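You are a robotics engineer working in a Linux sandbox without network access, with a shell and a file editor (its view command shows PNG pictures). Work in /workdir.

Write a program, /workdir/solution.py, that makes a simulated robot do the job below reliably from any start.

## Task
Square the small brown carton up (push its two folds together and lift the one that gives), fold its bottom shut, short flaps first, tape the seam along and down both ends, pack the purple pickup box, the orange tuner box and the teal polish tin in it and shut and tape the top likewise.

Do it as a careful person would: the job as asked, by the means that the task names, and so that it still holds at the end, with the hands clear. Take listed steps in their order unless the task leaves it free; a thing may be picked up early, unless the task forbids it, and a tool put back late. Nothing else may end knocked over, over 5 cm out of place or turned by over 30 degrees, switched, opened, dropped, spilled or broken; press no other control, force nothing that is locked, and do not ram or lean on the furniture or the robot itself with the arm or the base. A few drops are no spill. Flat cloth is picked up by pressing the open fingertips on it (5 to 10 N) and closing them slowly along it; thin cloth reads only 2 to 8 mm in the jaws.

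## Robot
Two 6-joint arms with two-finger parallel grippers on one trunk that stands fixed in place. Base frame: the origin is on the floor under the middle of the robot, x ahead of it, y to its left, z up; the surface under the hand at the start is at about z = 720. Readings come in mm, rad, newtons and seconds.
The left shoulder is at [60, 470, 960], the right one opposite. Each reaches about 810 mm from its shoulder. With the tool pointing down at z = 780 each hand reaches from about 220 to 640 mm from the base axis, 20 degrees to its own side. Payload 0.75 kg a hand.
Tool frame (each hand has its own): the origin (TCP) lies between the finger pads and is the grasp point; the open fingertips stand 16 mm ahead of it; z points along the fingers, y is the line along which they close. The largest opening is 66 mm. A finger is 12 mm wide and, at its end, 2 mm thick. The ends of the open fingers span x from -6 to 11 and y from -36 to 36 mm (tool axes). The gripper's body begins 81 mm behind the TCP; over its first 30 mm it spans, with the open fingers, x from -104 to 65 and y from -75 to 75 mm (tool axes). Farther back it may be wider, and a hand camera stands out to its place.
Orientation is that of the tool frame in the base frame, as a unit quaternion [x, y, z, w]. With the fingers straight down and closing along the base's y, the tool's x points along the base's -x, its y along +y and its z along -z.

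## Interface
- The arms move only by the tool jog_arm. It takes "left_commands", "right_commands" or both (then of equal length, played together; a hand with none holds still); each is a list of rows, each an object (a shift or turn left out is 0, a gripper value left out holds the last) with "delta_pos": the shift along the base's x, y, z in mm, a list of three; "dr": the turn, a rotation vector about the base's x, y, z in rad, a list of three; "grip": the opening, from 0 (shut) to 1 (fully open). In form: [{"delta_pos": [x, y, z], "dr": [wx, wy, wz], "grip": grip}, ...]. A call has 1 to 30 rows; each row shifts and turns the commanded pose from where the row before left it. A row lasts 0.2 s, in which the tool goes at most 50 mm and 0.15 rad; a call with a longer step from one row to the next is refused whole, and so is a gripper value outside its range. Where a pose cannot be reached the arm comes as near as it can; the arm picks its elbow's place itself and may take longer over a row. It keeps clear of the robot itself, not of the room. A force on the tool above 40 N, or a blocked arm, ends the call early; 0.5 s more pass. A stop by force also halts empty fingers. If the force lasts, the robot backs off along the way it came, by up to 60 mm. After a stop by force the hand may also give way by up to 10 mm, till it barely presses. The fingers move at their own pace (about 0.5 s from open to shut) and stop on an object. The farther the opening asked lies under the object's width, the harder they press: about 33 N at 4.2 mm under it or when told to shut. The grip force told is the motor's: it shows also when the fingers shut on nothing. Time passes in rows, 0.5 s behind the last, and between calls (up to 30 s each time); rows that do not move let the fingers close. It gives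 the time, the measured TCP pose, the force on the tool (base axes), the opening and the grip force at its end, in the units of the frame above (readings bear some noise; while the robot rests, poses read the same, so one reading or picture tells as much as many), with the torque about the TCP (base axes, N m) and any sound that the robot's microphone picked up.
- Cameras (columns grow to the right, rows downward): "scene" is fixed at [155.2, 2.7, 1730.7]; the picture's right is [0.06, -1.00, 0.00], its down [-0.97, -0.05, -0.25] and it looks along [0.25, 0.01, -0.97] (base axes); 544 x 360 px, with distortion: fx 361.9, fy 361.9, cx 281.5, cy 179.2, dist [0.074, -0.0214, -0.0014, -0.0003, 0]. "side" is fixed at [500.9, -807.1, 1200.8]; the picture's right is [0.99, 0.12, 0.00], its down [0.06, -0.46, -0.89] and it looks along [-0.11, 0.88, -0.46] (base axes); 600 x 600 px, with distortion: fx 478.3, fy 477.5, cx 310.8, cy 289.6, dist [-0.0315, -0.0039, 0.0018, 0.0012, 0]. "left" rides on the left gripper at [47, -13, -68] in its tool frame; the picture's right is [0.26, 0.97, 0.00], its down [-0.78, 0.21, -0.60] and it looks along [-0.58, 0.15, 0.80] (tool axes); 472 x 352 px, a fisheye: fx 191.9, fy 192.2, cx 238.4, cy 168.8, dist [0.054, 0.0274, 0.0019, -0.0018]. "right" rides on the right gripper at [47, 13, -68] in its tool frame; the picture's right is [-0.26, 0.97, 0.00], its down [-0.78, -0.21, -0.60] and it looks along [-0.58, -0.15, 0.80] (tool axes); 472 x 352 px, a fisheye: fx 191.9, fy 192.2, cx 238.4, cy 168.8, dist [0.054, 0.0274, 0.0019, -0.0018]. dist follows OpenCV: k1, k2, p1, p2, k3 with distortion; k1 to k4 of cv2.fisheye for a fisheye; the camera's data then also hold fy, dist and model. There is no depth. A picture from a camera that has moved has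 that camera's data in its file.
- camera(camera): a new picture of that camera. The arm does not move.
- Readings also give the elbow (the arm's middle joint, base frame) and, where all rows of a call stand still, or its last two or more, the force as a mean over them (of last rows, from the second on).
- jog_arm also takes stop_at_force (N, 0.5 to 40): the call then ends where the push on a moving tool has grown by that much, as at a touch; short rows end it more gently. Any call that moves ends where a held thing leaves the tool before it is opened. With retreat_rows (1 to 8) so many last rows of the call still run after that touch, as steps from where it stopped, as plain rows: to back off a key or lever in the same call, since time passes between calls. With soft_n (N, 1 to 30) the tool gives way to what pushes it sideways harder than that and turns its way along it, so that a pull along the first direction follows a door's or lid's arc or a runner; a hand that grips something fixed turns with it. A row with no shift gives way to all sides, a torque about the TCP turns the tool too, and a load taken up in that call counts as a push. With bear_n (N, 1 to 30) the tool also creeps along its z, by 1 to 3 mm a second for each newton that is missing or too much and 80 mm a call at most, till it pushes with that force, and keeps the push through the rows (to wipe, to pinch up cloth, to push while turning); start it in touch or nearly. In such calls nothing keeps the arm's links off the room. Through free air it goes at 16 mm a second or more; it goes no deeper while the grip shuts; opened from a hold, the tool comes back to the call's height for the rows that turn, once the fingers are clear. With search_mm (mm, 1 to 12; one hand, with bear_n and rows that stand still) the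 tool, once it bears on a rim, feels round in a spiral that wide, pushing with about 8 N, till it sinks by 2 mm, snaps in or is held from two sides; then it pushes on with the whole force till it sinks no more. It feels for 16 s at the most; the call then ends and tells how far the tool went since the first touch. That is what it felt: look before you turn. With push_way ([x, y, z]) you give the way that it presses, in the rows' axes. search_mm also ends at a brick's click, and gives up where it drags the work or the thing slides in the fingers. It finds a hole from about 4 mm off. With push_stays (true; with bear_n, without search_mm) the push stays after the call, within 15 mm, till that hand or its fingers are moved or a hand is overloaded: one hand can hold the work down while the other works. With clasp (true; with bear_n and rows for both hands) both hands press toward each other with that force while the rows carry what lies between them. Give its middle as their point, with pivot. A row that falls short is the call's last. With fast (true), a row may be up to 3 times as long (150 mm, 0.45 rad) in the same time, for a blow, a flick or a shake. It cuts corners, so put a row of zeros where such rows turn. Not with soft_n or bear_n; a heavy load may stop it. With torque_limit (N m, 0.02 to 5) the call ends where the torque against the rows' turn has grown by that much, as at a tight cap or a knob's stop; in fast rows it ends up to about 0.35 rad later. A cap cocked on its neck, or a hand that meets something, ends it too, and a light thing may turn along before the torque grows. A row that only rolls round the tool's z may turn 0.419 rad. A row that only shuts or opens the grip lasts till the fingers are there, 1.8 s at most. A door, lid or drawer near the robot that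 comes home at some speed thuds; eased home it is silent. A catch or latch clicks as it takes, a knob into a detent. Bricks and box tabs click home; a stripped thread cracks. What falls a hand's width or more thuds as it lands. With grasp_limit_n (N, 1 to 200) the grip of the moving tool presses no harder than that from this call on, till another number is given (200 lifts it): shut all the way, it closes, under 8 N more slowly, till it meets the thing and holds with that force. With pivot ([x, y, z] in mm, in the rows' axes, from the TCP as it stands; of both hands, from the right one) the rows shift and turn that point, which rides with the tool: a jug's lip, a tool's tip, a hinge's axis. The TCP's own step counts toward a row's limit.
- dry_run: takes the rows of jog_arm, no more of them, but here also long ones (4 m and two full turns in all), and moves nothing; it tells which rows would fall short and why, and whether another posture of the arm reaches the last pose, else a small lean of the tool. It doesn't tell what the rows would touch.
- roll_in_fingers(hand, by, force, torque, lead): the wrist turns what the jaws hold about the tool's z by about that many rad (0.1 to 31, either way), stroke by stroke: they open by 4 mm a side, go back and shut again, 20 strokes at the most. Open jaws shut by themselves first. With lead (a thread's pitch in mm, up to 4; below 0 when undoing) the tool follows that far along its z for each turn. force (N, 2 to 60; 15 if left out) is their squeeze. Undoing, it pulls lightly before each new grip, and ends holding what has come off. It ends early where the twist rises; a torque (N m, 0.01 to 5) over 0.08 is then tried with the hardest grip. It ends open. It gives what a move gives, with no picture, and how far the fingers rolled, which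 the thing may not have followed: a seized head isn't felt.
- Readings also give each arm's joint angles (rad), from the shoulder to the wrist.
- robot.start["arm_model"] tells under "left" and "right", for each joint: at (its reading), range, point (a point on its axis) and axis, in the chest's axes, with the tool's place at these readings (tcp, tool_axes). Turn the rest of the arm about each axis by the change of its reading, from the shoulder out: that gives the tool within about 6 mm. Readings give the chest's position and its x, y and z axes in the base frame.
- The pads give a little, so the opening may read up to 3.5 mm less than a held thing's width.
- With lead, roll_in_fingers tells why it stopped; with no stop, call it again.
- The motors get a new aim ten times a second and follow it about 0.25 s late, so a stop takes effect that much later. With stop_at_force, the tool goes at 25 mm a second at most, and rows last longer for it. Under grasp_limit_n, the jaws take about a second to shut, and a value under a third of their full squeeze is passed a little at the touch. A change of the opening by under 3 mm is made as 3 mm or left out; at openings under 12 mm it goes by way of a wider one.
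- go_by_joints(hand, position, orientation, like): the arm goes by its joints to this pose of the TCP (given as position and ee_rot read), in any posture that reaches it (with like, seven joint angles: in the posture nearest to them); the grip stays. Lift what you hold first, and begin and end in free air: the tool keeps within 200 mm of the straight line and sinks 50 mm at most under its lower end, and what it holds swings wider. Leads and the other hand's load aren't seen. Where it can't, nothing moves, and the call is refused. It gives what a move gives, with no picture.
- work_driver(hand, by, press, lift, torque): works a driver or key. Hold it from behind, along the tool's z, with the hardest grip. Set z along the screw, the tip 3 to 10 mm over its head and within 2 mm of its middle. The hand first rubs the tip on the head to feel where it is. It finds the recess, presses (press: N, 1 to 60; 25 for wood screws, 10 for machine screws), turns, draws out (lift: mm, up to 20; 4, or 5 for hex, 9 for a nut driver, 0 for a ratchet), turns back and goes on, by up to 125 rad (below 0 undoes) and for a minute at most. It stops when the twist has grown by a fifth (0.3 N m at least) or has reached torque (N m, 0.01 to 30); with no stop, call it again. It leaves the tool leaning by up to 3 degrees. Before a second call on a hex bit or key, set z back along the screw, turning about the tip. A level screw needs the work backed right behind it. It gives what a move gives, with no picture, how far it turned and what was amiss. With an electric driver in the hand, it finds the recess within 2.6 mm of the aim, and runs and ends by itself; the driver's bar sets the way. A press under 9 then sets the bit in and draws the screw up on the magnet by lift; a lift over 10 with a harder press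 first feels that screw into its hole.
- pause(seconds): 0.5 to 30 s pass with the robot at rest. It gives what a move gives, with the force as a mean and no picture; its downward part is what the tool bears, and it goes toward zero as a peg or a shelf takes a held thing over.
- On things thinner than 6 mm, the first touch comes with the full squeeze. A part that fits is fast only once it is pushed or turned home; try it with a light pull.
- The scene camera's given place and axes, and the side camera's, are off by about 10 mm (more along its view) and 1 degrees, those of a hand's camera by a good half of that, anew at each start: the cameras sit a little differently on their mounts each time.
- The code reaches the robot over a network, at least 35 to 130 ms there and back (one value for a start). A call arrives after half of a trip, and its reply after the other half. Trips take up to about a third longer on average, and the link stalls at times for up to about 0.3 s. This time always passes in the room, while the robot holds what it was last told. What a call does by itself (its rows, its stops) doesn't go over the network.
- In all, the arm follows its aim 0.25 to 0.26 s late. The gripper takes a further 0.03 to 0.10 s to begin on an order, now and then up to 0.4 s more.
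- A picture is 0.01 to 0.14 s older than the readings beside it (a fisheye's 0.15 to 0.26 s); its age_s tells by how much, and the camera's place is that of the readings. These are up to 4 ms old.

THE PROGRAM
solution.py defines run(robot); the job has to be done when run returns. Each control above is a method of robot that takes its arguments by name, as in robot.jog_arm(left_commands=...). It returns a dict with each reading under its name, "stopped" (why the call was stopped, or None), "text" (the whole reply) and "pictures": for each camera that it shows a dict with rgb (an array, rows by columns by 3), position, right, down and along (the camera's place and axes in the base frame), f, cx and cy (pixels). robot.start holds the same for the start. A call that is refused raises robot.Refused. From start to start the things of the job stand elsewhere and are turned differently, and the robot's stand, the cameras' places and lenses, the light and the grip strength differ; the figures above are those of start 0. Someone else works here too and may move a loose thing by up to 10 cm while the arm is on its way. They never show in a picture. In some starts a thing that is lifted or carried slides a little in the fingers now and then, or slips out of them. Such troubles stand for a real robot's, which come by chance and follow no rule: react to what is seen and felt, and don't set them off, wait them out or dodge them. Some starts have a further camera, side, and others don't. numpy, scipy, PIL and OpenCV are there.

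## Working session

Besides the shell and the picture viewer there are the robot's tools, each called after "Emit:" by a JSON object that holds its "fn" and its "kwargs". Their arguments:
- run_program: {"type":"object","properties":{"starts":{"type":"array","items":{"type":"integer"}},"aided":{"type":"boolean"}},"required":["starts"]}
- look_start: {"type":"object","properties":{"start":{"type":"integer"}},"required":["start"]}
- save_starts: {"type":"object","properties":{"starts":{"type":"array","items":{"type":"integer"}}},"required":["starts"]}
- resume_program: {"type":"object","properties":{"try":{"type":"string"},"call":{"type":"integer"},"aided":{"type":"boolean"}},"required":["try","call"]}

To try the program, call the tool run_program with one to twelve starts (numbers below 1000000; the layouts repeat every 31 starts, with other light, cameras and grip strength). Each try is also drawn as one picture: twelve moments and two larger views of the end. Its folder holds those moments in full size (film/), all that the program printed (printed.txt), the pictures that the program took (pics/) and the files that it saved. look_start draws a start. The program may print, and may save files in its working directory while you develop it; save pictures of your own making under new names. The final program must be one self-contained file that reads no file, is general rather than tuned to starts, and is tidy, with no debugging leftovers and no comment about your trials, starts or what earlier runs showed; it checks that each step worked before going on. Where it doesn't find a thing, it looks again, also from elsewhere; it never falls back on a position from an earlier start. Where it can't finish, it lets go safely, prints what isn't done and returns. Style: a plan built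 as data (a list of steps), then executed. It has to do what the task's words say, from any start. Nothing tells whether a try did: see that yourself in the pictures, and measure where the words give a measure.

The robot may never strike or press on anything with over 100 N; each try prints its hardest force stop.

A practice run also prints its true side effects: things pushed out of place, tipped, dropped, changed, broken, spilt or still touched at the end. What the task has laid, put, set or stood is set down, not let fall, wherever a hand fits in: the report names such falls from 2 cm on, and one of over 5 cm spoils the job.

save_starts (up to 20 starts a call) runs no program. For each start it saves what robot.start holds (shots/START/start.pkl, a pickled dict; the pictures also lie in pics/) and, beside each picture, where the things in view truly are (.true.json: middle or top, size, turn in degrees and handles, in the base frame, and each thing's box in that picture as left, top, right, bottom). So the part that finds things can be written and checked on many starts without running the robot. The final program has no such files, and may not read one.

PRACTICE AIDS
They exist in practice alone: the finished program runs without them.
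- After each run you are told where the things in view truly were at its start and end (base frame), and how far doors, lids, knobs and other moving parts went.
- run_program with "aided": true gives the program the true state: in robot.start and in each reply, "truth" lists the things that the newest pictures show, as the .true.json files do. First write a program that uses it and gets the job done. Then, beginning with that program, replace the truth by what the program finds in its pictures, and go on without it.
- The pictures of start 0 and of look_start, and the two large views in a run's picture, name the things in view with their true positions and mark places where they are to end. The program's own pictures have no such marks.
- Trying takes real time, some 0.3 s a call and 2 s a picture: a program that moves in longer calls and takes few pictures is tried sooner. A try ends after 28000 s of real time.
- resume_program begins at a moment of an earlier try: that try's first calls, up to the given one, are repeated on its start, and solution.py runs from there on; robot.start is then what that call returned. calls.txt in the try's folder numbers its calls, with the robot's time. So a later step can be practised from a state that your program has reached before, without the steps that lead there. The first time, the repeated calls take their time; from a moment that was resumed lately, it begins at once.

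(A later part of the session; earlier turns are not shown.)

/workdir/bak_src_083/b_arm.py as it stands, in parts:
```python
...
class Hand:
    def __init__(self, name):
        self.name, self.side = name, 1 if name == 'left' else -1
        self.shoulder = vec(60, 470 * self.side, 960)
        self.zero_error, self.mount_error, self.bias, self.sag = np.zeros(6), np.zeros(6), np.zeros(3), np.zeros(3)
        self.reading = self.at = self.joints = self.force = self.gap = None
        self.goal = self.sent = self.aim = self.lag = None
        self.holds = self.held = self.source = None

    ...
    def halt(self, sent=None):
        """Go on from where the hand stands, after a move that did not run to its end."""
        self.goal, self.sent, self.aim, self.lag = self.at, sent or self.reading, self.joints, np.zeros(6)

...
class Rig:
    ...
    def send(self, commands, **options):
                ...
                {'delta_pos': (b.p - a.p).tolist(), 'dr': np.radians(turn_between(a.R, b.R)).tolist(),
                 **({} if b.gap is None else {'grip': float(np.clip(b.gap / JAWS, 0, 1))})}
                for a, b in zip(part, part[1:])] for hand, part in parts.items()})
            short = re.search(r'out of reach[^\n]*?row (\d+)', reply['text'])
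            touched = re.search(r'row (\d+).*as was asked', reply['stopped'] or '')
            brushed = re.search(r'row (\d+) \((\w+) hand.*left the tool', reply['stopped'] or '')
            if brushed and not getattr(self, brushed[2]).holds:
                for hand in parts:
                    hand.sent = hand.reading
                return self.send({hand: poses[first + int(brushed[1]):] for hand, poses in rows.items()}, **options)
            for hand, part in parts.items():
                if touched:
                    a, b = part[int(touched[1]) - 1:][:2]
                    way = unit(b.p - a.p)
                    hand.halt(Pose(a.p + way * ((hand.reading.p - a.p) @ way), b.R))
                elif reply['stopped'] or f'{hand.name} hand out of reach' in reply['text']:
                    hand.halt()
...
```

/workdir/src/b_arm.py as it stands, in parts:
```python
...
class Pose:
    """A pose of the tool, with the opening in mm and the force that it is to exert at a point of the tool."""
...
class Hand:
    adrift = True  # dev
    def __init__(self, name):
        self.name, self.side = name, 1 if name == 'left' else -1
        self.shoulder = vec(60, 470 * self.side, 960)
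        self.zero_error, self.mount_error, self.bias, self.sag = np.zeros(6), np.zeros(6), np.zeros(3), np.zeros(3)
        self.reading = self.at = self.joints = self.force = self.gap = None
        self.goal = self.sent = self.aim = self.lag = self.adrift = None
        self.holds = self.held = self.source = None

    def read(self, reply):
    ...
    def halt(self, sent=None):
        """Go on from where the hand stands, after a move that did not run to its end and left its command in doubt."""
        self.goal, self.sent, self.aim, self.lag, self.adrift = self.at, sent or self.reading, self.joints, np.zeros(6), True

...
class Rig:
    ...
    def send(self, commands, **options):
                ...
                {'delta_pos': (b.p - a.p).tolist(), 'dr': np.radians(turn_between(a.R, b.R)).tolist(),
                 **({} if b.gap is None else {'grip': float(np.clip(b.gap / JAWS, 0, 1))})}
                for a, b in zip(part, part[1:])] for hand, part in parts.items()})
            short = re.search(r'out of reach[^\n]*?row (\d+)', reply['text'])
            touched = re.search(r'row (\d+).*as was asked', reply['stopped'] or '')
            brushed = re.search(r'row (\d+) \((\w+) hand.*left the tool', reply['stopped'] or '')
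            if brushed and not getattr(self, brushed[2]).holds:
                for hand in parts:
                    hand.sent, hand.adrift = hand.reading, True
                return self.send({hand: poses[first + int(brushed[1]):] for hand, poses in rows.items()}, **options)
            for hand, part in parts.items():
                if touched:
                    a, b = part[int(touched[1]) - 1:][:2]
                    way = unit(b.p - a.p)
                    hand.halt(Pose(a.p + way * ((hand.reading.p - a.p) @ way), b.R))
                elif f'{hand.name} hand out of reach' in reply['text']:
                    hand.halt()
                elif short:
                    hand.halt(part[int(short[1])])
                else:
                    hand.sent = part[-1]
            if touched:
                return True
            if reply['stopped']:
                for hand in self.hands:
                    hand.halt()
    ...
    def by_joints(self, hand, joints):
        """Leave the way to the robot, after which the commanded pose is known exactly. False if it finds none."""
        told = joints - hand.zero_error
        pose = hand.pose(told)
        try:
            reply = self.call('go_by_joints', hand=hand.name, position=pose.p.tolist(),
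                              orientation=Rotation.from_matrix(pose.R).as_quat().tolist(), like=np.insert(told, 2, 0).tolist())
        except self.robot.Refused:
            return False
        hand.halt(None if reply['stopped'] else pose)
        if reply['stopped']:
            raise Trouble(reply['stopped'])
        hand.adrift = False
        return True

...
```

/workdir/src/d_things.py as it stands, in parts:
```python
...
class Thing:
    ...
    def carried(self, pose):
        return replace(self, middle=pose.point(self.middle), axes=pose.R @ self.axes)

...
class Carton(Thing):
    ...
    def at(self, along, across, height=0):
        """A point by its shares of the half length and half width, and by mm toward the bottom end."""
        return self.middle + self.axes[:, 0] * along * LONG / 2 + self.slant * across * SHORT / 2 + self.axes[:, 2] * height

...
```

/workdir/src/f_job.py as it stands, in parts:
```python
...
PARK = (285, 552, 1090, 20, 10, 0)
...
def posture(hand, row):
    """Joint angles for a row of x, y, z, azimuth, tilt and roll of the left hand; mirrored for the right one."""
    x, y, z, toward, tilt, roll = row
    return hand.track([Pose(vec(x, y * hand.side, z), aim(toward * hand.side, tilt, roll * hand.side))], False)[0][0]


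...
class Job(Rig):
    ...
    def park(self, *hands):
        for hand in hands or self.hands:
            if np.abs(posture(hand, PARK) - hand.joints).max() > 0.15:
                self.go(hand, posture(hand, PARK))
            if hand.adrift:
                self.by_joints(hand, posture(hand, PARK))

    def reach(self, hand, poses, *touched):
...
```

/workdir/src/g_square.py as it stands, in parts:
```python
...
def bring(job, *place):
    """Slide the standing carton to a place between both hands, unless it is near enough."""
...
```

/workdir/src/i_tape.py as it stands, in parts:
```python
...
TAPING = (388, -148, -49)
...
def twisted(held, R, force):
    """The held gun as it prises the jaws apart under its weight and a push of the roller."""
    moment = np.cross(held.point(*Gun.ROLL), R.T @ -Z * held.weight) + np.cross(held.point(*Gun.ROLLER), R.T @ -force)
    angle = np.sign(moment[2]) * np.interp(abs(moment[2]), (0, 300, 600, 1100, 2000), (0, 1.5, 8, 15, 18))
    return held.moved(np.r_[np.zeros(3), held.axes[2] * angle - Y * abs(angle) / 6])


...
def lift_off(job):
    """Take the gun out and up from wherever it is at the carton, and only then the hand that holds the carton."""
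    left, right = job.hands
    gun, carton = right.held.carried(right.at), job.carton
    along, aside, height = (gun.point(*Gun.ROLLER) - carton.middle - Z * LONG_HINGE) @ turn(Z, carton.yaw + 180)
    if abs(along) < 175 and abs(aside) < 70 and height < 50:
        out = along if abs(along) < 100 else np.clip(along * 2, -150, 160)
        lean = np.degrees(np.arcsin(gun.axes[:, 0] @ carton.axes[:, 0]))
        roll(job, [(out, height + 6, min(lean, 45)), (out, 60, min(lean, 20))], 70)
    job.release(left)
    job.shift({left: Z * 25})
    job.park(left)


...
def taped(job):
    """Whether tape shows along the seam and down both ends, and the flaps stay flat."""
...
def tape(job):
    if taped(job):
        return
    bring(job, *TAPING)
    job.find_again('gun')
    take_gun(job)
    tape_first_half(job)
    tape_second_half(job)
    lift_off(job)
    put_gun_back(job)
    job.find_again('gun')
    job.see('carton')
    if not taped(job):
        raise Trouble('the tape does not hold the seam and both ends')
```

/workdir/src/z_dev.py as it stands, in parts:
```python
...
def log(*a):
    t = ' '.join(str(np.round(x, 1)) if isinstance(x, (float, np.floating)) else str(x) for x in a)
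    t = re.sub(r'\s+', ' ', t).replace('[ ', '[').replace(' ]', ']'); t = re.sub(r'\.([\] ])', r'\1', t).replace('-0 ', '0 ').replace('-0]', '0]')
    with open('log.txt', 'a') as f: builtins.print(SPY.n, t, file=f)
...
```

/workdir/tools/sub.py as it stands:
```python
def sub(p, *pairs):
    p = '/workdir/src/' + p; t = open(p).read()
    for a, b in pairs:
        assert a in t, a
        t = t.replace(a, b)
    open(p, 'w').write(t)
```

```bash
cd /workdir; grep -n "AWAY" -A3 bak_src_083/i_tape.py | head -40; cat src/z_dev.py; grep -h "down \[" runs/084*/log.txt 2>/dev/null | head -5; ls; ls -d */084* | head -3
```

```text
20:AWAY = [(160, -50, 25), (160, 60, 20)]
21-
22-
23-def held_gun(pitch):
--
274:    roll(job, AWAY, 70)
275-    job.release(left)
276-    job.shift({left: Z * 60})
277-    job.park(left)


# ===== development harness =====
import builtins, glob, io, os, pickle, time, traceback
np.set_printoptions(precision=1, suppress=True, linewidth=200)
def log(*a):
    t = ' '.join(str(np.round(x, 1)) if isinstance(x, (float, np.floating)) else str(x) for x in a)
    t = re.sub(r'\s+', ' ', t).replace('[ ', '[').replace(' ]', ']'); t = re.sub(r'\.([\] ])', r'\1', t).replace('-0 ', '0 ').replace('-0]', '0]')
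    with open('log.txt', 'a') as f: builtins.print(SPY.n, t, file=f)
print = log
class _P(pickle.Pickler):
    def persistent_id(s, o):
        if isinstance(o, Spy): return 'robot'
        if isinstance(o, type) and globals().get(o.__name__) is o: return o.__name__
class _U(pickle.Unpickler):
    def persistent_load(s, i): return globals().get('SPY') if i == 'robot' else globals()[i]
def dumps(o): f = io.BytesIO(); _P(f).dump(o); return f.getvalue()
def loads(b): return _U(io.BytesIO(b)).load()
class Spy:
    def __init__(s, robot): s.r, s.n, s.truth, s.start, s.Refused, s.job, s.shots = robot, 0, {}, robot.start, robot.Refused, None, []; s.take(robot.start)
    def take(s, r):
        for t in r.get('truth') or []:
            k = t['name'].replace('small brown ', ''); old = s.truth.get(k)
            if old and 'centre' in t and not k.startswith(('carton', 'red')) and norm(vec(*t['centre']) - old['centre']) > 12 and not any(h.holds for h in s.job.hands): s.moved = getattr(s, 'moved', []) + [(s.n, k)]
            s.truth[k] = dict(t, n=s.n)
    def __getattr__(s, name):
        if name not in ('jog_arm', 'camera', 'pause', 'go_by_joints'): raise AttributeError(name)
        def call(**k):
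            try: r = getattr(s.r, name)(**k)
            except s.Refused as e: s.n += 1; log('  REFUSED', name, str(e)[:150]); raise
            s.n += 1; s.take(r)
            extra = [l for l in r['text'].split('\n') if l and not l.startswith(('clock', 'left_', 'right_', 'chest', 'left joints', 'right joints', 'stops so far', 'stopped in'))]
            if name != 'camera' and (extra or r['stopped'] and 'as was asked' not in r['stopped']): log('  !', (r['stopped'] or '')[:110], ' '.join(extra)[:160])
            if name == 'camera' and s.job:
                pickle.dump((r['pictures'][k['camera']], s.truth, dumps(s.job.hands)), open('s%04d_%s.pkl' % (s.n, k['camera']), 'wb'))
            return r
        return call
NAMES = {'carton': 'carton', 'board': 'order board', 'purple box': 'purple pickup box', 'orange box': 'orange tuner box', 'tin': 'teal polish tin', 'gun': 'red tape gun'}
def true_carton(T, shear=90, still=False):
    ALL = T
    T = {k[7:]: t for k, t in T.items() if k.startswith('carton ') and 'pivot' in t}
    n = max(t.get('n', 0) for t in T.values()); T = {k: t for k, t in T.items() if t.get('n', 0) == n or still}
    th = [180 - t['now'] if k == 'back wall' else t['now'] for k, t in T.items() if k.endswith('wall')]
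    m = Carton(vec(0, 0, 0), np.eye(3), th[0] if th else shear, np.zeros((2, 4))); A, B = [], []; g = m.slant; o = np.cross(g, Z)
    for k, t in T.items():
        w = k.split()
        if w[1] == 'wall': p, ax = m.at(*{'right': (1, -1), 'back': (1, 1), 'left': (-1, 1)}[w[0]]), Z
        else:
            e = 1 if w[1] == 'bottom' else -1; m.bends[(e + 1) // 2, ['front', 'right', 'back', 'left'].index(w[0])] = t['now']
            p, ax = {'front': (m.at(0, -1, e * 50.5) - Y * 1.7, -X), 'back': (m.at(0, 1, e * 50.5) + Y * 1.7, X), 'right': (m.at(1, 0, e * 47) + o * 1.7, -g), 'left': (m.at(-1, 0, e * 47) - o * 1.7, g)}[w[0]]; ax = ax * e
        A += [p - ax * 30, p + ax * 30]; B += [vec(*t['pivot']) - vec(*t['axis']) * 30, vec(*t['pivot']) + vec(*t['axis']) * 30]
    A, B = np.array(A), np.array(B)
    if np.linalg.svd(A - A.mean(0))[1][1] < 10: return true_carton(ALL, shear, True) if not still else m
    R = Rotation.align_vectors(B - B.mean(0), A - A.mean(0))[0].as_matrix()
    if abs(R[2, 2]) > 0.7 and R[:, 0] @ heading(-55) < 0: return Carton(B.mean(0) - R @ A.mean(0), R * (-1, -1, 1), m.shear, np.roll(m.bends, 2, 1))
    return Carton(B.mean(0) - R @ A.mean(0), R, m.shear, m.bends)
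def true_things(t):
    out = {'carton': true_carton(t, still=True)}
    for k, o in {**goods(), 'board': Block(vec(0, 0, TABLE + 4.5), np.eye(3), vec(150, 290, 9), 'any'), 'gun': Gun(vec(0, 0, TABLE + 29), np.eye(3))}.items():
        if NAMES[k] in t: out[k] = o.placed(vec(*t[NAMES[k]]['centre']), t[NAMES[k]]['yaw'])
    return out

def gauge(job, p=None):
    if not hasattr(job, 'shift0'):
        T = true_things(SPY.truth); ks = [k for k in ('carton', 'board') if k in T]; job.shift0 = np.mean([(job.things[k].middle - T[k].middle) * (1, 1, 0) for k in ks[:1]], 0)
    return job.shift0
def truth_of(job, name):
    if name == 'carton': t = true_carton(SPY.truth, job.carton.shear)
    else:
        T = SPY.truth[NAMES[name]]; t = job.things[name].placed(vec(*T['centre']), T['yaw']); t.middle[2] = T['centre'][2]; t.tilt = T['tilt']
    t.middle = t.middle + getattr(job, 'shift0', 0); return t
def told(c):
    tip = np.degrees(np.arccos(np.abs(c.axes[2]).max()))
    return 'C%s d%.0f%s th%.0f%s' % (c.middle.round().astype(int), c.yaw, ' tip%.0f' % tip if tip > 1.5 else '', c.shear, ''.join(' %s%s' % (n, b.round().astype(int)) for n, b in zip('TB', c.bends) if np.abs(b).max() > 2.5 and b.min() < 87))
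def sh(job, tag='', *hands):
    log(tag, *['%s e%s f%s%s' % (h.name[0], (h.at.p - h.goal.p).round(), h.force.round(), ' o%.0f' % h.gap if h.gap < 65 else '') for h in hands], told(truth_of(job, 'carton')) if SPY.truth and 'carton' in job.things else '')
def rs(job, tag):
    if not SPY.truth: return
    c = truth_of(job, 'carton'); way = unit(at_height(job.carton.axes[:, 0], 0)); F = np.array([way, Z]); o = []
    P = [c.at(a, b) for a in (-1, 1) for b in (-1, 1)]; pair = max((P[0], P[3]), (P[1], P[2]), key=lambda p: norm(p[0] - p[1]) * (1 if c.shear < 90 else -1)); pair = sorted(pair, key=lambda p: p @ way)
    for h, p in zip(job.hands, pair): o += [h.name[0], 'tip%s e%s f%s' % ((F @ (h.at.point(TIP_HIGH) - p)).round(), (F @ h.miss).round(), (F @ h.force).round())]
    log(tag, *o, 'z', np.sort([p[2] - TABLE for p in P])[:2].round(), 'near %.0f' % (pair[0][2] - TABLE), 'th%.0f' % c.shear, 'x%.0f' % (job.left.miss @ np.cross(Z, way)))
def gun_true(t, guess):
    from scipy.optimize import least_squares
    c = vec(*t['centre']); hv = vec(*t['handles'][0]) - c
    def res(r):
        R = guess @ rotation(r); u = R[:, 0]
        return np.r_[R @ vec(-93.8, -18.2, 0) - hv, np.degrees(np.arccos(np.clip(R[2, 2], -1, 1))) - t['tilt'], 2 * np.hypot(u[0], u[1]) * wrap(azimuth(u) - t['yaw']), (np.abs(R[2]) @ vec(307, 125, 58) - np.diff(t['foot_top_z'])) / 2, r / 100]
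    return Gun(c, guess @ rotation(least_squares(res, np.zeros(3)).x))
def true_gun(job):
    h = job.right; g = gun_true(SPY.truth['red tape gun'], (h.held.carried(h.at) if h.held else job.things.get('gun', job.gun_home)).axes); return replace(g, middle=g.middle + job.shift0)
def rg(job, tag):
    if not SPY.truth: return log(tag)
    h = job.right; g = true_gun(job); c = truth_of(job, 'carton'); T = -at_height(c.axes[:, 0], 0); F = np.array([T, np.cross(T, Z), Z]); r = F @ (g.point(*Gun.ROLLER) - c.middle - Z * 52.3); G = g.within(h.at)
    e = turn_between(held_gun(PITCH).axes, G.axes) @ G.axes
    log(re.sub(r'\.\d+|,', '', str(tag)), 'R%s L%.0f t%.0f y%.0f' % (r.round(), np.degrees(np.arctan2(-g.axes[:, 0] @ T, -g.axes[2, 0])), np.degrees(g.axes[2, 2]), np.degrees(g.axes[:, 2] @ T)), 'in', (G.point(*Gun.GRIP) @ G.axes).round(), e.round(), 'e%s f%s o%.0f' % ((F @ h.miss).round(), (F @ h.force).round(), h.gap), 'C%s d%.0f' % (c.middle[:2].round(), c.yaw), c.bends[c.upper_end, ::2].round() if c.bends[c.upper_end, ::2].min() < 88 else '')
def rf(job, tag):
    if not SPY.truth: return log(tag)
    t, h, g = SPY.truth['red tape gun'], job.right, job.things['gun']
    log(tag, np.r_[g.middle[:2], g.yaw, g.axes[2, 1:] * 10].round() if tag == 'found' else 'p%s e%s f%s o%.0f' % (h.at.p.round(), h.miss.round(), h.force.round(), h.gap), 'T', vec(*t['centre'], t['yaw'], t['tilt']), 'H', vec(*t['handles'][0]), '' if t['n'] >= SPY.n - 3 else 'old')
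def ri(job, tag, h, name):
    if not SPY.truth: return log(tag)
    t = SPY.truth[NAMES[name]]; c = truth_of(job, 'carton'); m = vec(*t['centre']) + job.shift0; F = turn(Z, c.yaw)
    log(tag, h.name[0], 'e%s f%s o%.0f' % (h.miss.round(), h.force.round(), h.gap), 'in', (h.at.R.T @ (m - h.at.p)).round(), 'C', ((m - c.middle) @ F).round()[:2], 'z', t['foot_top_z'], 'tilt', t['tilt'], 'dy%.0f' % wrap(t['yaw'] - azimuth(h.at.R[:, 1]) + 90, 180), 'C%s d%.0f' % (c.middle[:2].round(), c.yaw), '' if t['n'] == SPY.n else 'old')
def noted(job, name, found, result):
    if not SPY.truth or name != 'carton' and NAMES[name] not in SPY.truth: return log('  look', name, 'm%.2f n%d' % (result.match, result.count), told(found) if name == 'carton' else found.middle.round())
    if not hasattr(job, 'shift0'): return
    if name == 'gun' and job.right.held:
        t = true_gun(job); return log('  look gun m%.2f n%d' % (result.match, result.count), 'roller err', ((found.point(*Gun.ROLLER) - t.point(*Gun.ROLLER)) @ t.axes).round(), (turn_between(t.axes, found.axes) @ t.axes).round())
    t = truth_of(job, name); e = np.r_[(found.middle - t.middle)[:2], 0 if name == 'tin' else wrap(found.yaw - t.yaw, 180)]
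    log('  look', name[:6], 'm%.2f n%d' % (result.match, result.count), 'err', e.round(), *(('th%.0f' % (found.shear - t.shear), '' if t.lying else (found.bends - t.bends)[t.upper_end].round(), told(t)) if name == 'carton' else ()))
Job.noted = noted
def noted_trouble(job, e):
    log('TROUBLE', '' if isinstance(e, Trouble) else 'CRASH ' + repr(e), [(f.name, f.lineno) for f in traceback.extract_tb(e.__traceback__)[1:5]], getattr(SPY, 'moved', '')); job.views(*job.hands); sh(job, '', *job.hands)
Job.noted_trouble = noted_trouble
def run(robot):
    global SPY
    SPY = Spy(robot); job = SPY.job = Job(SPY); first = 0; marks = {}
    for f in glob.glob('/workdir/runs/%s/marks.pkl' % globals().get('RESUME', 'none')):
        for n, (k, blob, truth) in pickle.load(open(f, 'rb')).items():
            old = loads(blob)
            if abs(old.reply['clock'] - robot.start['clock']) < 3 and all(norm(h.reading.p - g.reading.p) < 1 for h, g in zip(old.hands, job.hands)) and n:
                SPY.n, first, SPY.job, SPY.truth = n, k, old, {**truth, **{k: dict(t, n=n) for k, t in SPY.truth.items()}}; marks = {m: v for m, v in pickle.load(open(f, 'rb')).items() if m <= n}; log('resumed', f, k)
    job = SPY.job
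    try:
        for k, (what, do, *arguments) in list(enumerate(PLAN))[first:globals().get('LAST')]:
            job.reply = {key: v for key, v in job.reply.items() if key != 'pictures'}; marks[SPY.n] = (k, dumps(job), dict(SPY.truth)); pickle.dump(marks, open('marks.pkl', 'wb'))
            t0 = time.process_time(); log('==', k, what, 't%d' % job.reply['clock'])
            if not globals().get('RETRY'): do(job, *arguments)
            elif not attempt(job, what, do, *arguments): raise Trouble('gave up')
            if k == 0 and SPY.truth:
                T = true_things(SPY.truth); gauge(job); log('  gauge', job.shift0, *[n[0] + str(np.r_[(t.middle - T[n].middle - job.shift0)[:2], 0 if n == 'tin' else wrap(t.yaw - T[n].yaw, 180)].round()) for n, t in job.things.items() if n in T])
        job.reply = {key: v for key, v in job.reply.items() if key != 'pictures'}; marks[SPY.n] = (k + 1, dumps(job), dict(SPY.truth)); pickle.dump(marks, open('marks.pkl', 'wb'))
        log('== end t%d cpu%d' % (job.reply['clock'], time.process_time()), getattr(SPY, 'moved', ''))
    except Exception as e:
        log('FAILED', repr(e) if isinstance(e, Trouble) else traceback.format_exc()[-500:], [(f.name, f.lineno) for f in traceback.extract_tb(e.__traceback__)[2:5]], getattr(SPY, 'moved', '')); job.views(*job.hands); sh(job, '', *job.hands)
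126 down [0 0 3.1] [0 0 1.3] l e[0 0 1] f[0 0 0] o40 r e[-1 0 3] f[3 -1 -2] o40 C[406 -255 726] d-68 th2
159 down [0 0 1.1] [0 0 1.3] l e[-1 1 0] f[-1 3 0] o40 r e[3 0 -1] f[1 -1 -3] o40 C[404 -245 726] d-68 th2
130 down [0 0 1.1] [0 0 1.3] l e[0 0 0] f[0 0 1] o40 r e[1 0 -2] f[4 0 0] o40 C[464 -97 726] d-91 th2
91 down [0 0 0.6] [0 0 -2.1] l e[0 0 0] f[-2 1 2] o40 r e[1 0 -2] f[4 -1 2] o40 C[434 -62 726] d-85 th2
90 down [0 0 -0.4] [0 0 2.7] l e[0 0 0] f[0 2 0] o40 r e[0 -1 -2] f[3 0 0] o40 C[421 -182 726] d-80 th2
__pycache__
b.sh
bak_src_082
bak_src_083
bak_src_087
build.sh
dev
mk.sh
pics
runs
shots
solution.py
src
src_bak_063
start0
tools
view
runs/084_start67
runs/084_start68
runs/084_start69
```

```bash
cd /workdir; python3 - <<'E'
exec(open('/workdir/tools/sub.py').read())
sub('b_arm.py',
("    adrift = True  # dev\n",""),
("self.goal = self.sent = self.aim = self.lag = self.adrift = None","self.goal = self.sent = self.aim = self.lag = None"),
('''after a move that did not run to its end and left its command in doubt."""
        self.goal, self.sent, self.aim, self.lag, self.adrift = self.at, sent or self.reading, self.joints, np.zeros(6), True''',
'''after a move that did not run to its end."""
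        self.goal, self.sent, self.aim, self.lag = self.at, sent or self.reading, self.joints, np.zeros(6)'''),
("hand.sent, hand.adrift = hand.reading, True","hand.sent = hand.reading"),
("""                    hand.halt(Pose(a.p + way * ((hand.reading.p - a.p) @ way), b.R))
""","""                    hand.halt(Pose(a.p + way * ((hand.reading.p - a.p) @ way), b.R))
                    log('  sag', hand.name, hand.sag.round())
                    hand.sag = hand.sag - way * min(0, hand.sag @ way)
"""),
('"""Leave the way to the robot, after which the commanded pose is known exactly. False if it finds none."""','"""Leave the way to the robot. False if it finds none."""'),
("        hand.adrift = False\n",""))
sub('f_job.py',("""            if hand.adrift:
                self.by_joints(hand, posture(hand, PARK))
""",""))
sub('i_tape.py',
("gun, carton = right.held.carried(right.at), job.carton","gun, carton = twisted(right.held, right.at.R, np.zeros(3)).carried(right.at), job.carton"),
("out = along if abs(along) < 100 else np.clip(along * 2, -150, 160)","out = along if height > -10 and abs(along) < 100 else 160 if along > 0 else -150"),
("""    if taped(job):
        return
    bring(job, *TAPING)
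""","""    bring(job, *TAPING)
    if taped(job):
        return
"""))
E
echo "RETRY=1; ATTEMPTS=4" > dev/x.py; ./mk.sh; cat src/h_flaps.py; cat src/j_pack.py
```

```text
# ---------------------------------------------------------------------------------------------------------------------
# Folding the upper flaps of the standing carton
# ---------------------------------------------------------------------------------------------------------------------
HANDED = 1
STANCES = list(product((0, -8, 8), (54, 48, 60)))


def pinching(carton, wall, roll, bend):
    """The hand's pose with a short flap, bent so far, between its fingers."""
    hinge, out = carton.hinge(wall)
    return Pose(hinge + Z * (FLAP - 20), aim(azimuth(out) + roll, 0)).turned(np.cross(out, Z), bend, hinge)


def set_in_place(job, goal, wall=RIGHT, bend=0):
    """Carry the carton by a short flap to the goal, then bend that flap in while turning its wall square."""
    def path(carton, roll):
        first = carton.bends[carton.upper_end, wall]
        pinch, end = (pinching(place, wall, roll, first) for place in (carton, goal.sheared(carton.shear)))
        bent = [pinching(goal.sheared(shear), wall, roll, angle)
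                for shear, angle in np.linspace((carton.shear, first), (95, bend), 5)[1:] if bend]
        return [replace(pinch.back(60), gap=36), pinch, pinch + Z * 14, end + Z * 14, end, *bent]

    hand = job.right
    roll = min((90, -90), key=lambda roll: job.effort({hand: path(job.carton, roll)}, 'carton'))
    job.reach(hand, path(job.carton, roll), 'carton')
    above, pinch, lifted, over, down, *bent = path(job.check('carton', hand), roll)
    job.settle({hand: above.toward(pinch, 0.25)}, speed=70)
    job.move({hand: pinch}, speed=60)
    job.grasp(hand, 'flap', 0.3, 8)
    job.settle({hand: [lifted, over]}, speed=60, spin=20)
    job.move({hand: down}, speed=25)
    sh(job, 'down', hand)
    if bend:
        job.move({hand: bent}, spin=16)
        job.wait(3)
        sh(job, 'bent', hand)
        job.move({hand: pinching(goal.sheared(92), wall, roll, bend * 0.55)}, spin=18)
    job.let_go(hand, 40)
    job.shift({hand: -hand.at.R[:, 2] * 80}, speed=80)
    bends = job.carton.bends[job.carton.upper_end].copy()
    bends[wall] = max(bends[wall], bend * 0.55)
    job.see('carton', *(goal.bent(*bends).sheared(shear) for shear in ((88, 79) if bend else (90,))))


def from_end(carton, hand, stance, depth, side, height, roll=0, gap=0, force=(0, 0, 0)):
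    """A hand that reaches in from its own end of the carton, swerved and tilted by the stance.

    Its inner fingertip lies so far in from that end, in from the hand's own long flap, and above the hinges."""
    along = carton.axes[:, 0] * hand.side
    inward = np.cross(Z, along) * HANDED
    R = aim(azimuth(along) + stance[0], stance[1])
    point = carton.middle + along * (depth - LONG / 2) + inward * (side - SHORT / 2) + Z * (LONG_HINGE + height)
    return Pose.touching(point, turn(np.cross(Z, inward), roll) @ R, TIP + Y * np.sign(R[:, 1] @ inward) * gap / 2, gap,
                         along * force[0] + inward * force[1] - Z * force[2])


def short_push(carton, hand, stance):
    bend = carton.bends[carton.upper_end, LEFT if hand.side > 0 else RIGHT]
    arc = [from_end(carton, hand, stance, 45 * sind(angle) - 5 * cosd(angle), 70, 45 * cosd(angle) + 7 * sind(angle) - 3.5,
                    force=(push * cosd(angle), 0, push * sind(angle)))
           for angle, push in (*zip((0, 15, 30), (0, 0, 1) if bend > 15 else (3, 6, 5)), (50, 2), (70, 3), (90, 4), (104, 4))]
    under = [from_end(carton, hand, stance, depth, 70, height) for depth, height in (
        ((-75, 90), (-70, 24)) if bend < -12 else ((-35, 90), (-25, 42)))]
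    return [*under, *arc, from_end(carton, hand, stance, 5, 70, 45), from_end(carton, hand, stance, -35, 70, 90)]


def spreading(carton, hand, stance):
    """Shut fingers inside a long flap, which bend it out of the short flaps' way."""
    return [from_end(carton, hand, (stance[0], stance[1] - 8), *place) for place in (
        (85, 30, 130), (100, 28, 52), (100, -20, 48), (100, 22, 55), (85, 22, 130))]


def forking(carton, hand, stance):
    """Open fingers astride a long flap: the inner one holds the short flap down, the outer one rolls the long flap over."""
    def on_rim(roll, gap, side, push, down=14):
        pose = from_end(carton, hand, stance, 38, side, 0, roll, gap, (0, push, down))
        finger = gripper_parts(gap, hand.side)[0 if pose.contact[1] > 0 else 1] @ pose.R.T + pose.p - pose.point()
        tips, roots, along = finger[:4], finger[8:12], carton.axes[:, 0] * hand.side
        share = (-38 - tips @ along) / ((roots - tips) @ along)
        return pose + -Z * ((tips + (roots - tips) * share[:, None])[:, 2].min() + 2)

    return [from_end(carton, hand, stance, *place, gap=JAWS) for place in ((-35, 34, 90), (-25, 34, 36), (20, 34, 30))] + [
        on_rim(*stage) for stage in ((0, 66, 34, 0), (22, 66, 35, 1), (36, 64, 37, 4), (46, 57, 39, 5), (54, 46, 42, 4),
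                                     (58, 35, 44, 3), (61, 24, 46, 2), (61, 24, 46, 0, 0), (60, 36, 45, 0, 0),
                                     (58, 48, 43, 0, 0), (56, 60, 42, 0, 0))] + [
        from_end(carton, hand, stance, depth, 42, height, 56, 60) for depth, height in ((38, 9), (-30, 14), (-40, 70))]


def long_push(carton, hand, stance):
    stance = (stance[0], stance[1] - 8)
    arc = [from_end(carton, hand, stance, 100, 46 * sind(bend) - 4 * cosd(bend), 46 * cosd(bend) + 7 * sind(bend),
                    force=(0, push * cosd(bend), push * sind(bend)))
           for bend, push in ((15, 0), (30, 2), (45, 4), (60, 5), (75, 6), (90, 8))]
    return [from_end(carton, hand, stance, 70, -20, 120), from_end(carton, hand, stance, 100, -12, 55), *arc,
            from_end(carton, hand, stance, 100, 5, 60), from_end(carton, hand, stance, 60, -10, 130)]


def take_stance(job, moves):
    """Bring both hands to where they can best make the moves, and give their paths after a last look."""
    stances = {}
    for hand in job.hands:
        stances[hand] = min(STANCES, key=lambda stance: job.effort({hand: moves(job.carton, hand, stance)}, 'carton')
                            + STANCES.index(stance) / 50)
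        job.reach(hand, moves(job.carton, hand, stances[hand]), 'carton')
    log('  stances', *stances.values())
    carton = job.check('carton', *job.hands)
    return list(zip(*(moves(carton, hand, stances[hand]) for hand in job.hands)))


def follow(job, pairs, bearing=False, **options):
    """Move both hands on, then make up for how far each has been pushed aside. Bearing hands find their own height."""
    job.move(job.both(pairs), **options)
    sh(job, '', *job.hands)
    for hand in job.hands:
        hand.sag = hand.sag - np.clip(at_height(hand.miss, 0) * 0.4, -3, 3)
        if bearing:
            hand.learn(Z * np.clip(hand.miss[2], -5, 5))


def see_short_flaps(job):
    """The bends of the upper flaps, where each short one may lean out, stand upright or be folded."""
    carton = job.see('carton')
    front, _, back, _ = carton.bends[carton.upper_end]
    guesses = [carton.bent(front, right, back, left) for right, left in product((-35, 0, 28, 58), repeat=2)]
    job.look('carton', job.views(), [carton, *guesses])
    return job.carton.bends[carton.upper_end]


def spread_long_flaps(job):
    _, inside, out, back, clear = take_stance(job, spreading)
    job.settle(job.both([inside]), speed=70)
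    follow(job, [out], speed=30)
    job.move(job.both([back, clear]), speed=70)
    job.see('carton', job.carton.bent(*job.carton.bends[job.carton.upper_end] * (0, 1, 0, 1) - (8, 0, 8, 0)))


def push_short_flaps(job):
    """Whether both short flaps give way to a push from either end, and stay folded."""
    start, ready, *arc, back, clear = take_stance(job, short_push)
    job.settle(job.both([ready]))
    follow(job, arc[:3], speed=25)
    if sum(hand.miss @ job.carton.axes[:, 0] * -hand.side for hand in job.hands) > 24:
        job.move(job.both([ready, start]), speed=60)
    else:
        follow(job, arc[3:5], speed=30)
        follow(job, arc[5:], speed=30)
        job.wait(4)
        job.release(*job.hands)
        job.move(job.both([back, clear]), speed=80)
        job.things['carton'] = job.carton.bent(0, 58, 0, 58)
    return see_short_flaps(job)[[LEFT, RIGHT]].min() > 42


def fold_short_flaps(job):
    for wall in RIGHT, LEFT:
        if job.carton.upper_end == BOTTOM and (job.carton.bends[BOTTOM, wall] < 18 or job.carton.shear < 80):
            set_in_place(job, standing_carton(*site(job, *WORK), BOTTOM), wall, 51)
    if abs(job.carton.shear - 90) > 10:
        raise Trouble('the walls do not stand square')
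    bring(job, *WORK)
    if see_short_flaps(job)[[FRONT, BACK]].max() > 8 or not push_short_flaps(job):
        spread_long_flaps(job)
        if not push_short_flaps(job):
            raise Trouble('a short flap has not stayed folded')


def fold_long_flaps(job):
    if min(job.carton.bends[job.carton.upper_end, [FRONT, BACK]]) < 27:
        _, ready, over, *rolls, loose, out, clear = take_stance(job, forking)
        job.settle(job.both([ready]))
        job.move(job.both([over]), speed=50)
        sags = [hand.sag for hand in job.hands]
        for pair in rolls[:-4]:
            follow(job, [pair], bearing=True, speed=35, spin=20)
        job.wait(5)
        job.left.sag, job.right.sag = sags
        for pair in rolls[-4:]:
            job.move(job.both([pair]), speed=40)
            sh(job, 'eased', *job.hands)
        job.move(job.both([loose]), speed=30)
        sh(job, 'loose', *job.hands)
        job.move(job.both([out, clear]), speed=60)
        job.see('carton', *(job.carton.bent(*bends) for bends in ((33, 84, 33, 84), (15, 70, 15, 70))))
    _, ready, *arc, back, clear = take_stance(job, long_push)
    job.settle(job.both([ready]))
    for part in (arc[:2], arc[2:4], arc[4:]):
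        follow(job, part, speed=30)
    job.wait(5)
    job.release(*job.hands)
    job.move(job.both([back, clear]), speed=80)
    bends = job.see('carton', *(job.carton.bent(*bends) for bends in ((54, 87, 54, 87), (30, 80, 30, 80)))).bends[job.carton.upper_end]
    if min(bends[[FRONT, BACK]]) < 42:
        raise Trouble('a long flap has not stayed folded')


# ---------------------------------------------------------------------------------------------------------------------
# Turning the carton over and packing it
# ---------------------------------------------------------------------------------------------------------------------
TURNING, PACKING = (385, -125, -70), (418, -195, -52)
AXLE, FLOOR, CARRYING, STOWING_TILT = 60, TABLE + 2 * CARD, TABLE + 245, 24
SLOTS = {'purple box': 54, 'orange box': -54, 'tin': 0}


def clasping(carton, stance, height, angle, back, push):
    """The left tip, on which the carton turns, and the right fingers, which turn it by its other end wall."""
    along, middle = carton.axes[:, 0], at_height(carton.middle, TABLE + height)
    half = along * (LONG / 2 + CARD + back)
    driver = turn(along, angle) @ aim(carton.yaw + 180, 90 - 12 * cosd(angle), 180)
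    return (Pose.touching(middle - half + Z * 8, aim(carton.yaw + stance[0], stance[1]), TIP_HIGH, 0, along * push),
            Pose.touching(middle + half, driver, TIP, 40, -along * push))


def turning(carton, stance):
    start = 2 * LONG_HINGE + FLAP - AXLE
    return [clasping(carton, stance, *stage) for stage in (
        (start + 60, 0, 45, 0), (start, 0, 25, 0), (start, 0, 4, 0), (start, 0, 0, 13),
        *((180, angle, 0, 13) for angle in range(0, 181, 15)),
        (AXLE + 35, 180, 0, 13), (AXLE, 180, 0, 13), (AXLE, 180, 0, 1), (AXLE + 4, 180, 30, 0), (AXLE + 150, 180, 45, 0))]


def turning_site(job):
    """The least cost of turning the carton over, and the place for it."""
    def cost(place):
        carton = standing_carton(*place, BOTTOM)
        return (job.effort(job.both(turning(carton, (-15, 54))), 'carton') + lack(room_for(carton, job.obstacles('carton')), 36)
                + job.effort({hand: [cornering(carton, hand, 52, 45)] for hand in job.hands}, 'carton')
                + norm(np.subtract(place, TURNING) / (400, 400, 100)))

    return minimise(cost, (385, 345), (-125, -80, -35), (-70, -54))


def turn_over(job):
    def stance_for(carton):
        return min(((round(job.effort(job.both(turning(carton, stance)), 'carton'), 1), stance)
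                    for stance in product((-15, -25, 0, 15), (54, 48, 60))), key=lambda found: found[0])

    if job.carton.upper_end == TOP:
        return
    least, place = with_gun_aside(job, turning_site)
    log('  turning at', place, '%.2f' % least)
    bring(job, *place)
    stance = stance_for(job.carton)[1]
    for hand, path in job.both(turning(job.carton, stance)).items():
        job.reach(hand, path, 'carton')
    carton = job.check('carton', *job.hands)
    _, ready, near, clasped, lifted, *rolls, low, down, eased, back, clear = turning(carton, stance)
    job.settle(job.both([ready]))
    job.move(job.both([near, clasped]), speed=25)
    sh(job, 'clasped %s' % (stance,), *job.hands)
    job.move(job.both([lifted]), speed=50)
    sh(job, 'lifted', *job.hands)
    for k in range(0, 12, 4):
        job.move(job.both(rolls[k:k + 4]), spin=28)
        sh(job, 'rolled', *job.hands)
    job.move(job.both([low]), speed=50)
    sh(job, 'low', *job.hands)
    job.move(job.both([down]), speed=20)
    sh(job, 'down', *job.hands)
    job.move(job.both([eased]), speed=30)
    sh(job, 'eased', *job.hands)
    job.move(job.both([back, clear]), speed=70)
    job.things['carton'] = standing_carton(*carton.middle[:2], carton.yaw, TOP)
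    job.see('carton')


def astride(thing, side, tilt, ahead=0, depth=8):
    """Open fingers across a box or a tin, with the tool tilted along it or so far to the side of that."""
    return Pose(thing.middle + heading(thing.yaw + side) * ahead + Z * (thing.size[2] / 2 - depth), aim(thing.yaw + side, tilt), JAWS)


def leaning(grip, lean):
    return grip.turned(np.cross(grip.R[:, 1], Z), lean, grip.p - Z * 8)


def holding(held, thing):
    """The hand's pose that brings the thing in it to this place."""
    R = thing.axes @ held.axes.T
    return Pose(thing.middle - R @ held.middle, R)


def sides_of(thing):
    return range(0, 360, 20 if isinstance(thing, Tin) else 180)


def packing_grip(thing, side):
    """The hand has to keep to the carton's far wall, so it takes a box off its middle."""
    return astride(thing, side, STOWING_TILT, -2 if isinstance(thing, Tin) else 21, min(9, thing.size[2] - 35))


def stowed(carton, along, height, lean=0):
    """The hand's pose in the carton, so far along it, so high above the table and leaning so far toward that end."""
    far = heading(carton.yaw + 90)
    return Pose(at_height(carton.middle + carton.axes[:, 0] * along + far * 28, TABLE + height),
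                turn(far, -lean) @ aim(carton.yaw + 90, STOWING_TILT))


def stowing(carton, grip, slot):
    """From the grip to as deep in the carton as the hand fits: in its middle, but a little toward the slot."""
    end = stowed(carton, slot / 4, 51)
    return [replace(pose, p=at_height(pose.p, CARRYING), gap=None) for pose in (grip, end)] + [end + Z * 60, end]


def beside_carton(job, hand, grip):
    """The cost of coming to a grip near the carton, or near the end of the arm's reach."""
    near = np.array([hand.joints_near(grip.back(distance), hand.joints) for distance in (0, 32, 65)])
    return 3 * lack(hand.clearance(near, [job.carton.hull()]).min(), 30) + 2 * lack(585 - hand.span(grip), 50)


def carrying_effort(job, hand, name, grip, path):
    """The cost of taking the thing by the grip and going along the path."""
    inside = [other for other in SLOTS if packed(job, other)]
    return strain(hand, [grip.back(65), grip, *path], job.obstacles(name, 'carton', *inside))[0] + beside_carton(job, hand, grip)


def best_packing(job, name, thing):
    """The least cost at which the right hand packs the thing from where it is, and the side from which it grips."""
    def cost(side):
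        grip = packing_grip(thing, side)
        return carrying_effort(job, job.right, name, grip, stowing(job.carton, grip, SLOTS[name]))

    outward = azimuth(thing.middle - job.right.shoulder) - thing.yaw
    side = min(sides_of(thing), key=lambda side: abs(wrap(side - outward)))
    return cost(side), side


def pick(job, hand, name, gripping, force, lean=0):
    """Take a box or the tin, after a last look with the hand's own camera. Leaning pads bring it into line with them."""
    job.check(name, hand)
    job.look(name, job.views(hand, fixed=()))
    thing = job.things[name]
    level = gripping(thing)
    grip = leaning(level, lean)
    job.settle({hand: grip.back(32)}, within=1.5, speed=70)
    job.move({hand: grip}, speed=40)
    ri(job, 'astride', hand, name)
    if hand.miss[2] > 7:
        raise Trouble(f'a finger has landed on the {name}')
    job.grasp(hand, name, thing.size[1] - 6, thing.size[1] + 4, force)
    held, hand.source = thing.within(hand.at), hand.at
    hand.held = replace(held, middle=held.middle * (1, 0, 1), axes=thing.within(level).axes)
    ri(job, 'held', hand, name)


def set_down(job, hand, name, end):
    job.settle({hand: end + Z * 12}, speed=60)
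    ri(job, 'low', hand, name)
    job.touch(hand, -Z, 12)
    job.shift({hand: -Z * 3}, speed=15)
    ri(job, 'down', hand, name)
    job.things[name] = hand.held.carried(hand.at).laid()
    job.let_go(hand, JAWS)
    ri(job, 'open', hand, name)


def pass_on(job, name):
    """The left hand sets the thing on a free spot of the table, turned as the right hand needs it."""
    def placed(x, y, yaw):
        return thing.placed(vec(x, y, 0), yaw).laid()

    def path(grip, held, goal):
        return [replace(grip + Z * 62, gap=None), holding(held, goal) + Z * 75, holding(held, goal)]

    def spot_cost(values):
        goal = placed(*values)
        return (best_packing(job, name, goal)[0] + carrying_effort(job, hand, name, astride(goal, 180, 0), [])
                + lack(room_for(goal, [PLATE, job.carton.hull(), *job.obstacles(name, 'carton')]), 25))

    def cost(choice):
        yaw, side, tilt, lean = choice
        level = astride(thing, side, tilt)
        grip = leaning(level, lean)
        way = path(grip, thing.within(level), placed(x, y, yaw))
        return (carrying_effort(job, hand, name, grip, way) + beside_carton(job, hand, way[-1])
                + abs(tilt) / 200 + abs(lean) / 30 + abs(wrap(yaw - thing.yaw)) / 3000)

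    hand, thing = job.left, job.things[name]
    least, (x, y, yaw) = minimise(spot_cost, range(250, 440, 45), range(-60, 100, 35), (50, 75))
    yaws, leans = (range(0, 360, 60), [0]) if isinstance(thing, Tin) else ((yaw, yaw + 180), (0, 6, -6, 12, -12))
    yaw, side, tilt, lean = choice = min(product(yaws, sides_of(thing), (0, 12, -12, 24, -24), leans), key=cost)
    log('  spot', np.round([x, y, yaw]), choice[1:], '%.2f %.2f' % (least, cost(choice)))
    level = astride(thing, side, tilt)
    grip = leaning(level, lean)
    job.reach(hand, [grip.back(65), grip, *path(grip, thing.within(level), placed(x, y, yaw))], name, 'carton')
    pick(job, hand, name, lambda thing: astride(thing, side, tilt), 14, lean)
    *over, end = path(hand.goal, hand.held, placed(x, y, yaw))
    job.move({hand: over}, speed=120)
    set_down(job, hand, name, end)
    job.shift({hand: Z * 60}, speed=90)
    job.find_again(name)


def packed(job, name):
    return job.carton.hull().distance(job.things[name].middle) < -15


def still_packed(job, name):
    """Whether the thing shows in the carton, or else is nowhere to be seen beside it."""
    if not packed(job, name):
        return False
    job.park()
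    views = job.views(fixed=['scene'])
    if not job.look(name, views):
        job.spot_in(views, name, job.things[name].laid(), job.carton.middle, 300)
    return packed(job, name)


def shove_to_end(job, name):
    """Take the box anew by its upper edge and slide it to its end, leaning so as to stay clear of the short flap."""
    hand, thing = job.right, job.things[name]
    grip = replace(hand.goal, p=at_height(hand.at.p, FLOOR + thing.size[2] + 2))
    held = thing.within(grip)
    job.settle({hand: grip}, within=1.5, speed=30)
    job.grasp(hand, name, thing.size[1] - 6, thing.size[1] + 4, 15)
    ri(job, 'again', hand, name)
    end = stowed(job.carton, SLOTS[name], 65, 17 * np.sign(SLOTS[name]))
    job.move({hand: [grip + Z * 10, end]}, speed=30, spin=10)
    ri(job, 'at end', hand, name)
    job.things[name] = held.carried(hand.at).laid(FLOOR)
    job.let_go(hand, JAWS)
    ri(job, 'open', hand, name)
    job.shift({hand: -end.R[:, 2] * 20 + Z * 12}, speed=50)


def pack(job, name):
    hand = job.right
    if still_packed(job, name):
        return
    bring(job, *PACKING)
    if best_packing(job, name, job.find_again(name))[0] > 0.9:
        pass_on(job, name)
    thing, along = job.things[name], SLOTS[name]
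    side = best_packing(job, name, thing)[1]
    grip = packing_grip(thing, side)
    job.reach(hand, [grip.back(65), grip, *stowing(job.carton, grip, along)], 'carton', *SLOTS)
    pick(job, hand, name, lambda thing: packing_grip(thing, side), 200)
    high, over, inside, end = stowing(job.carton, hand.goal, along)
    job.move({hand: [high, over]}, speed=120)
    job.settle({hand: over + -Z * 20})
    ri(job, 'over', hand, name)
    job.settle({hand: inside}, speed=60)
    ri(job, 'inside', hand, name)
    job.touch(hand, -Z, 60, 0, 6)
    ri(job, 'down', hand, name)
    job.things[name] = hand.held.carried(hand.at).laid(FLOOR)
    job.let_go(hand, min(JAWS, thing.size[1] + 12))
    ri(job, 'open', hand, name)
    if along and hand.at.p[2] < end.p[2] + 22:
        shove_to_end(job, name)
    job.move({hand: [inside, over]}, speed=70)
    job.see('carton')
    if not still_packed(job, name):
        raise Trouble(f'the {name} is not in the carton')
```

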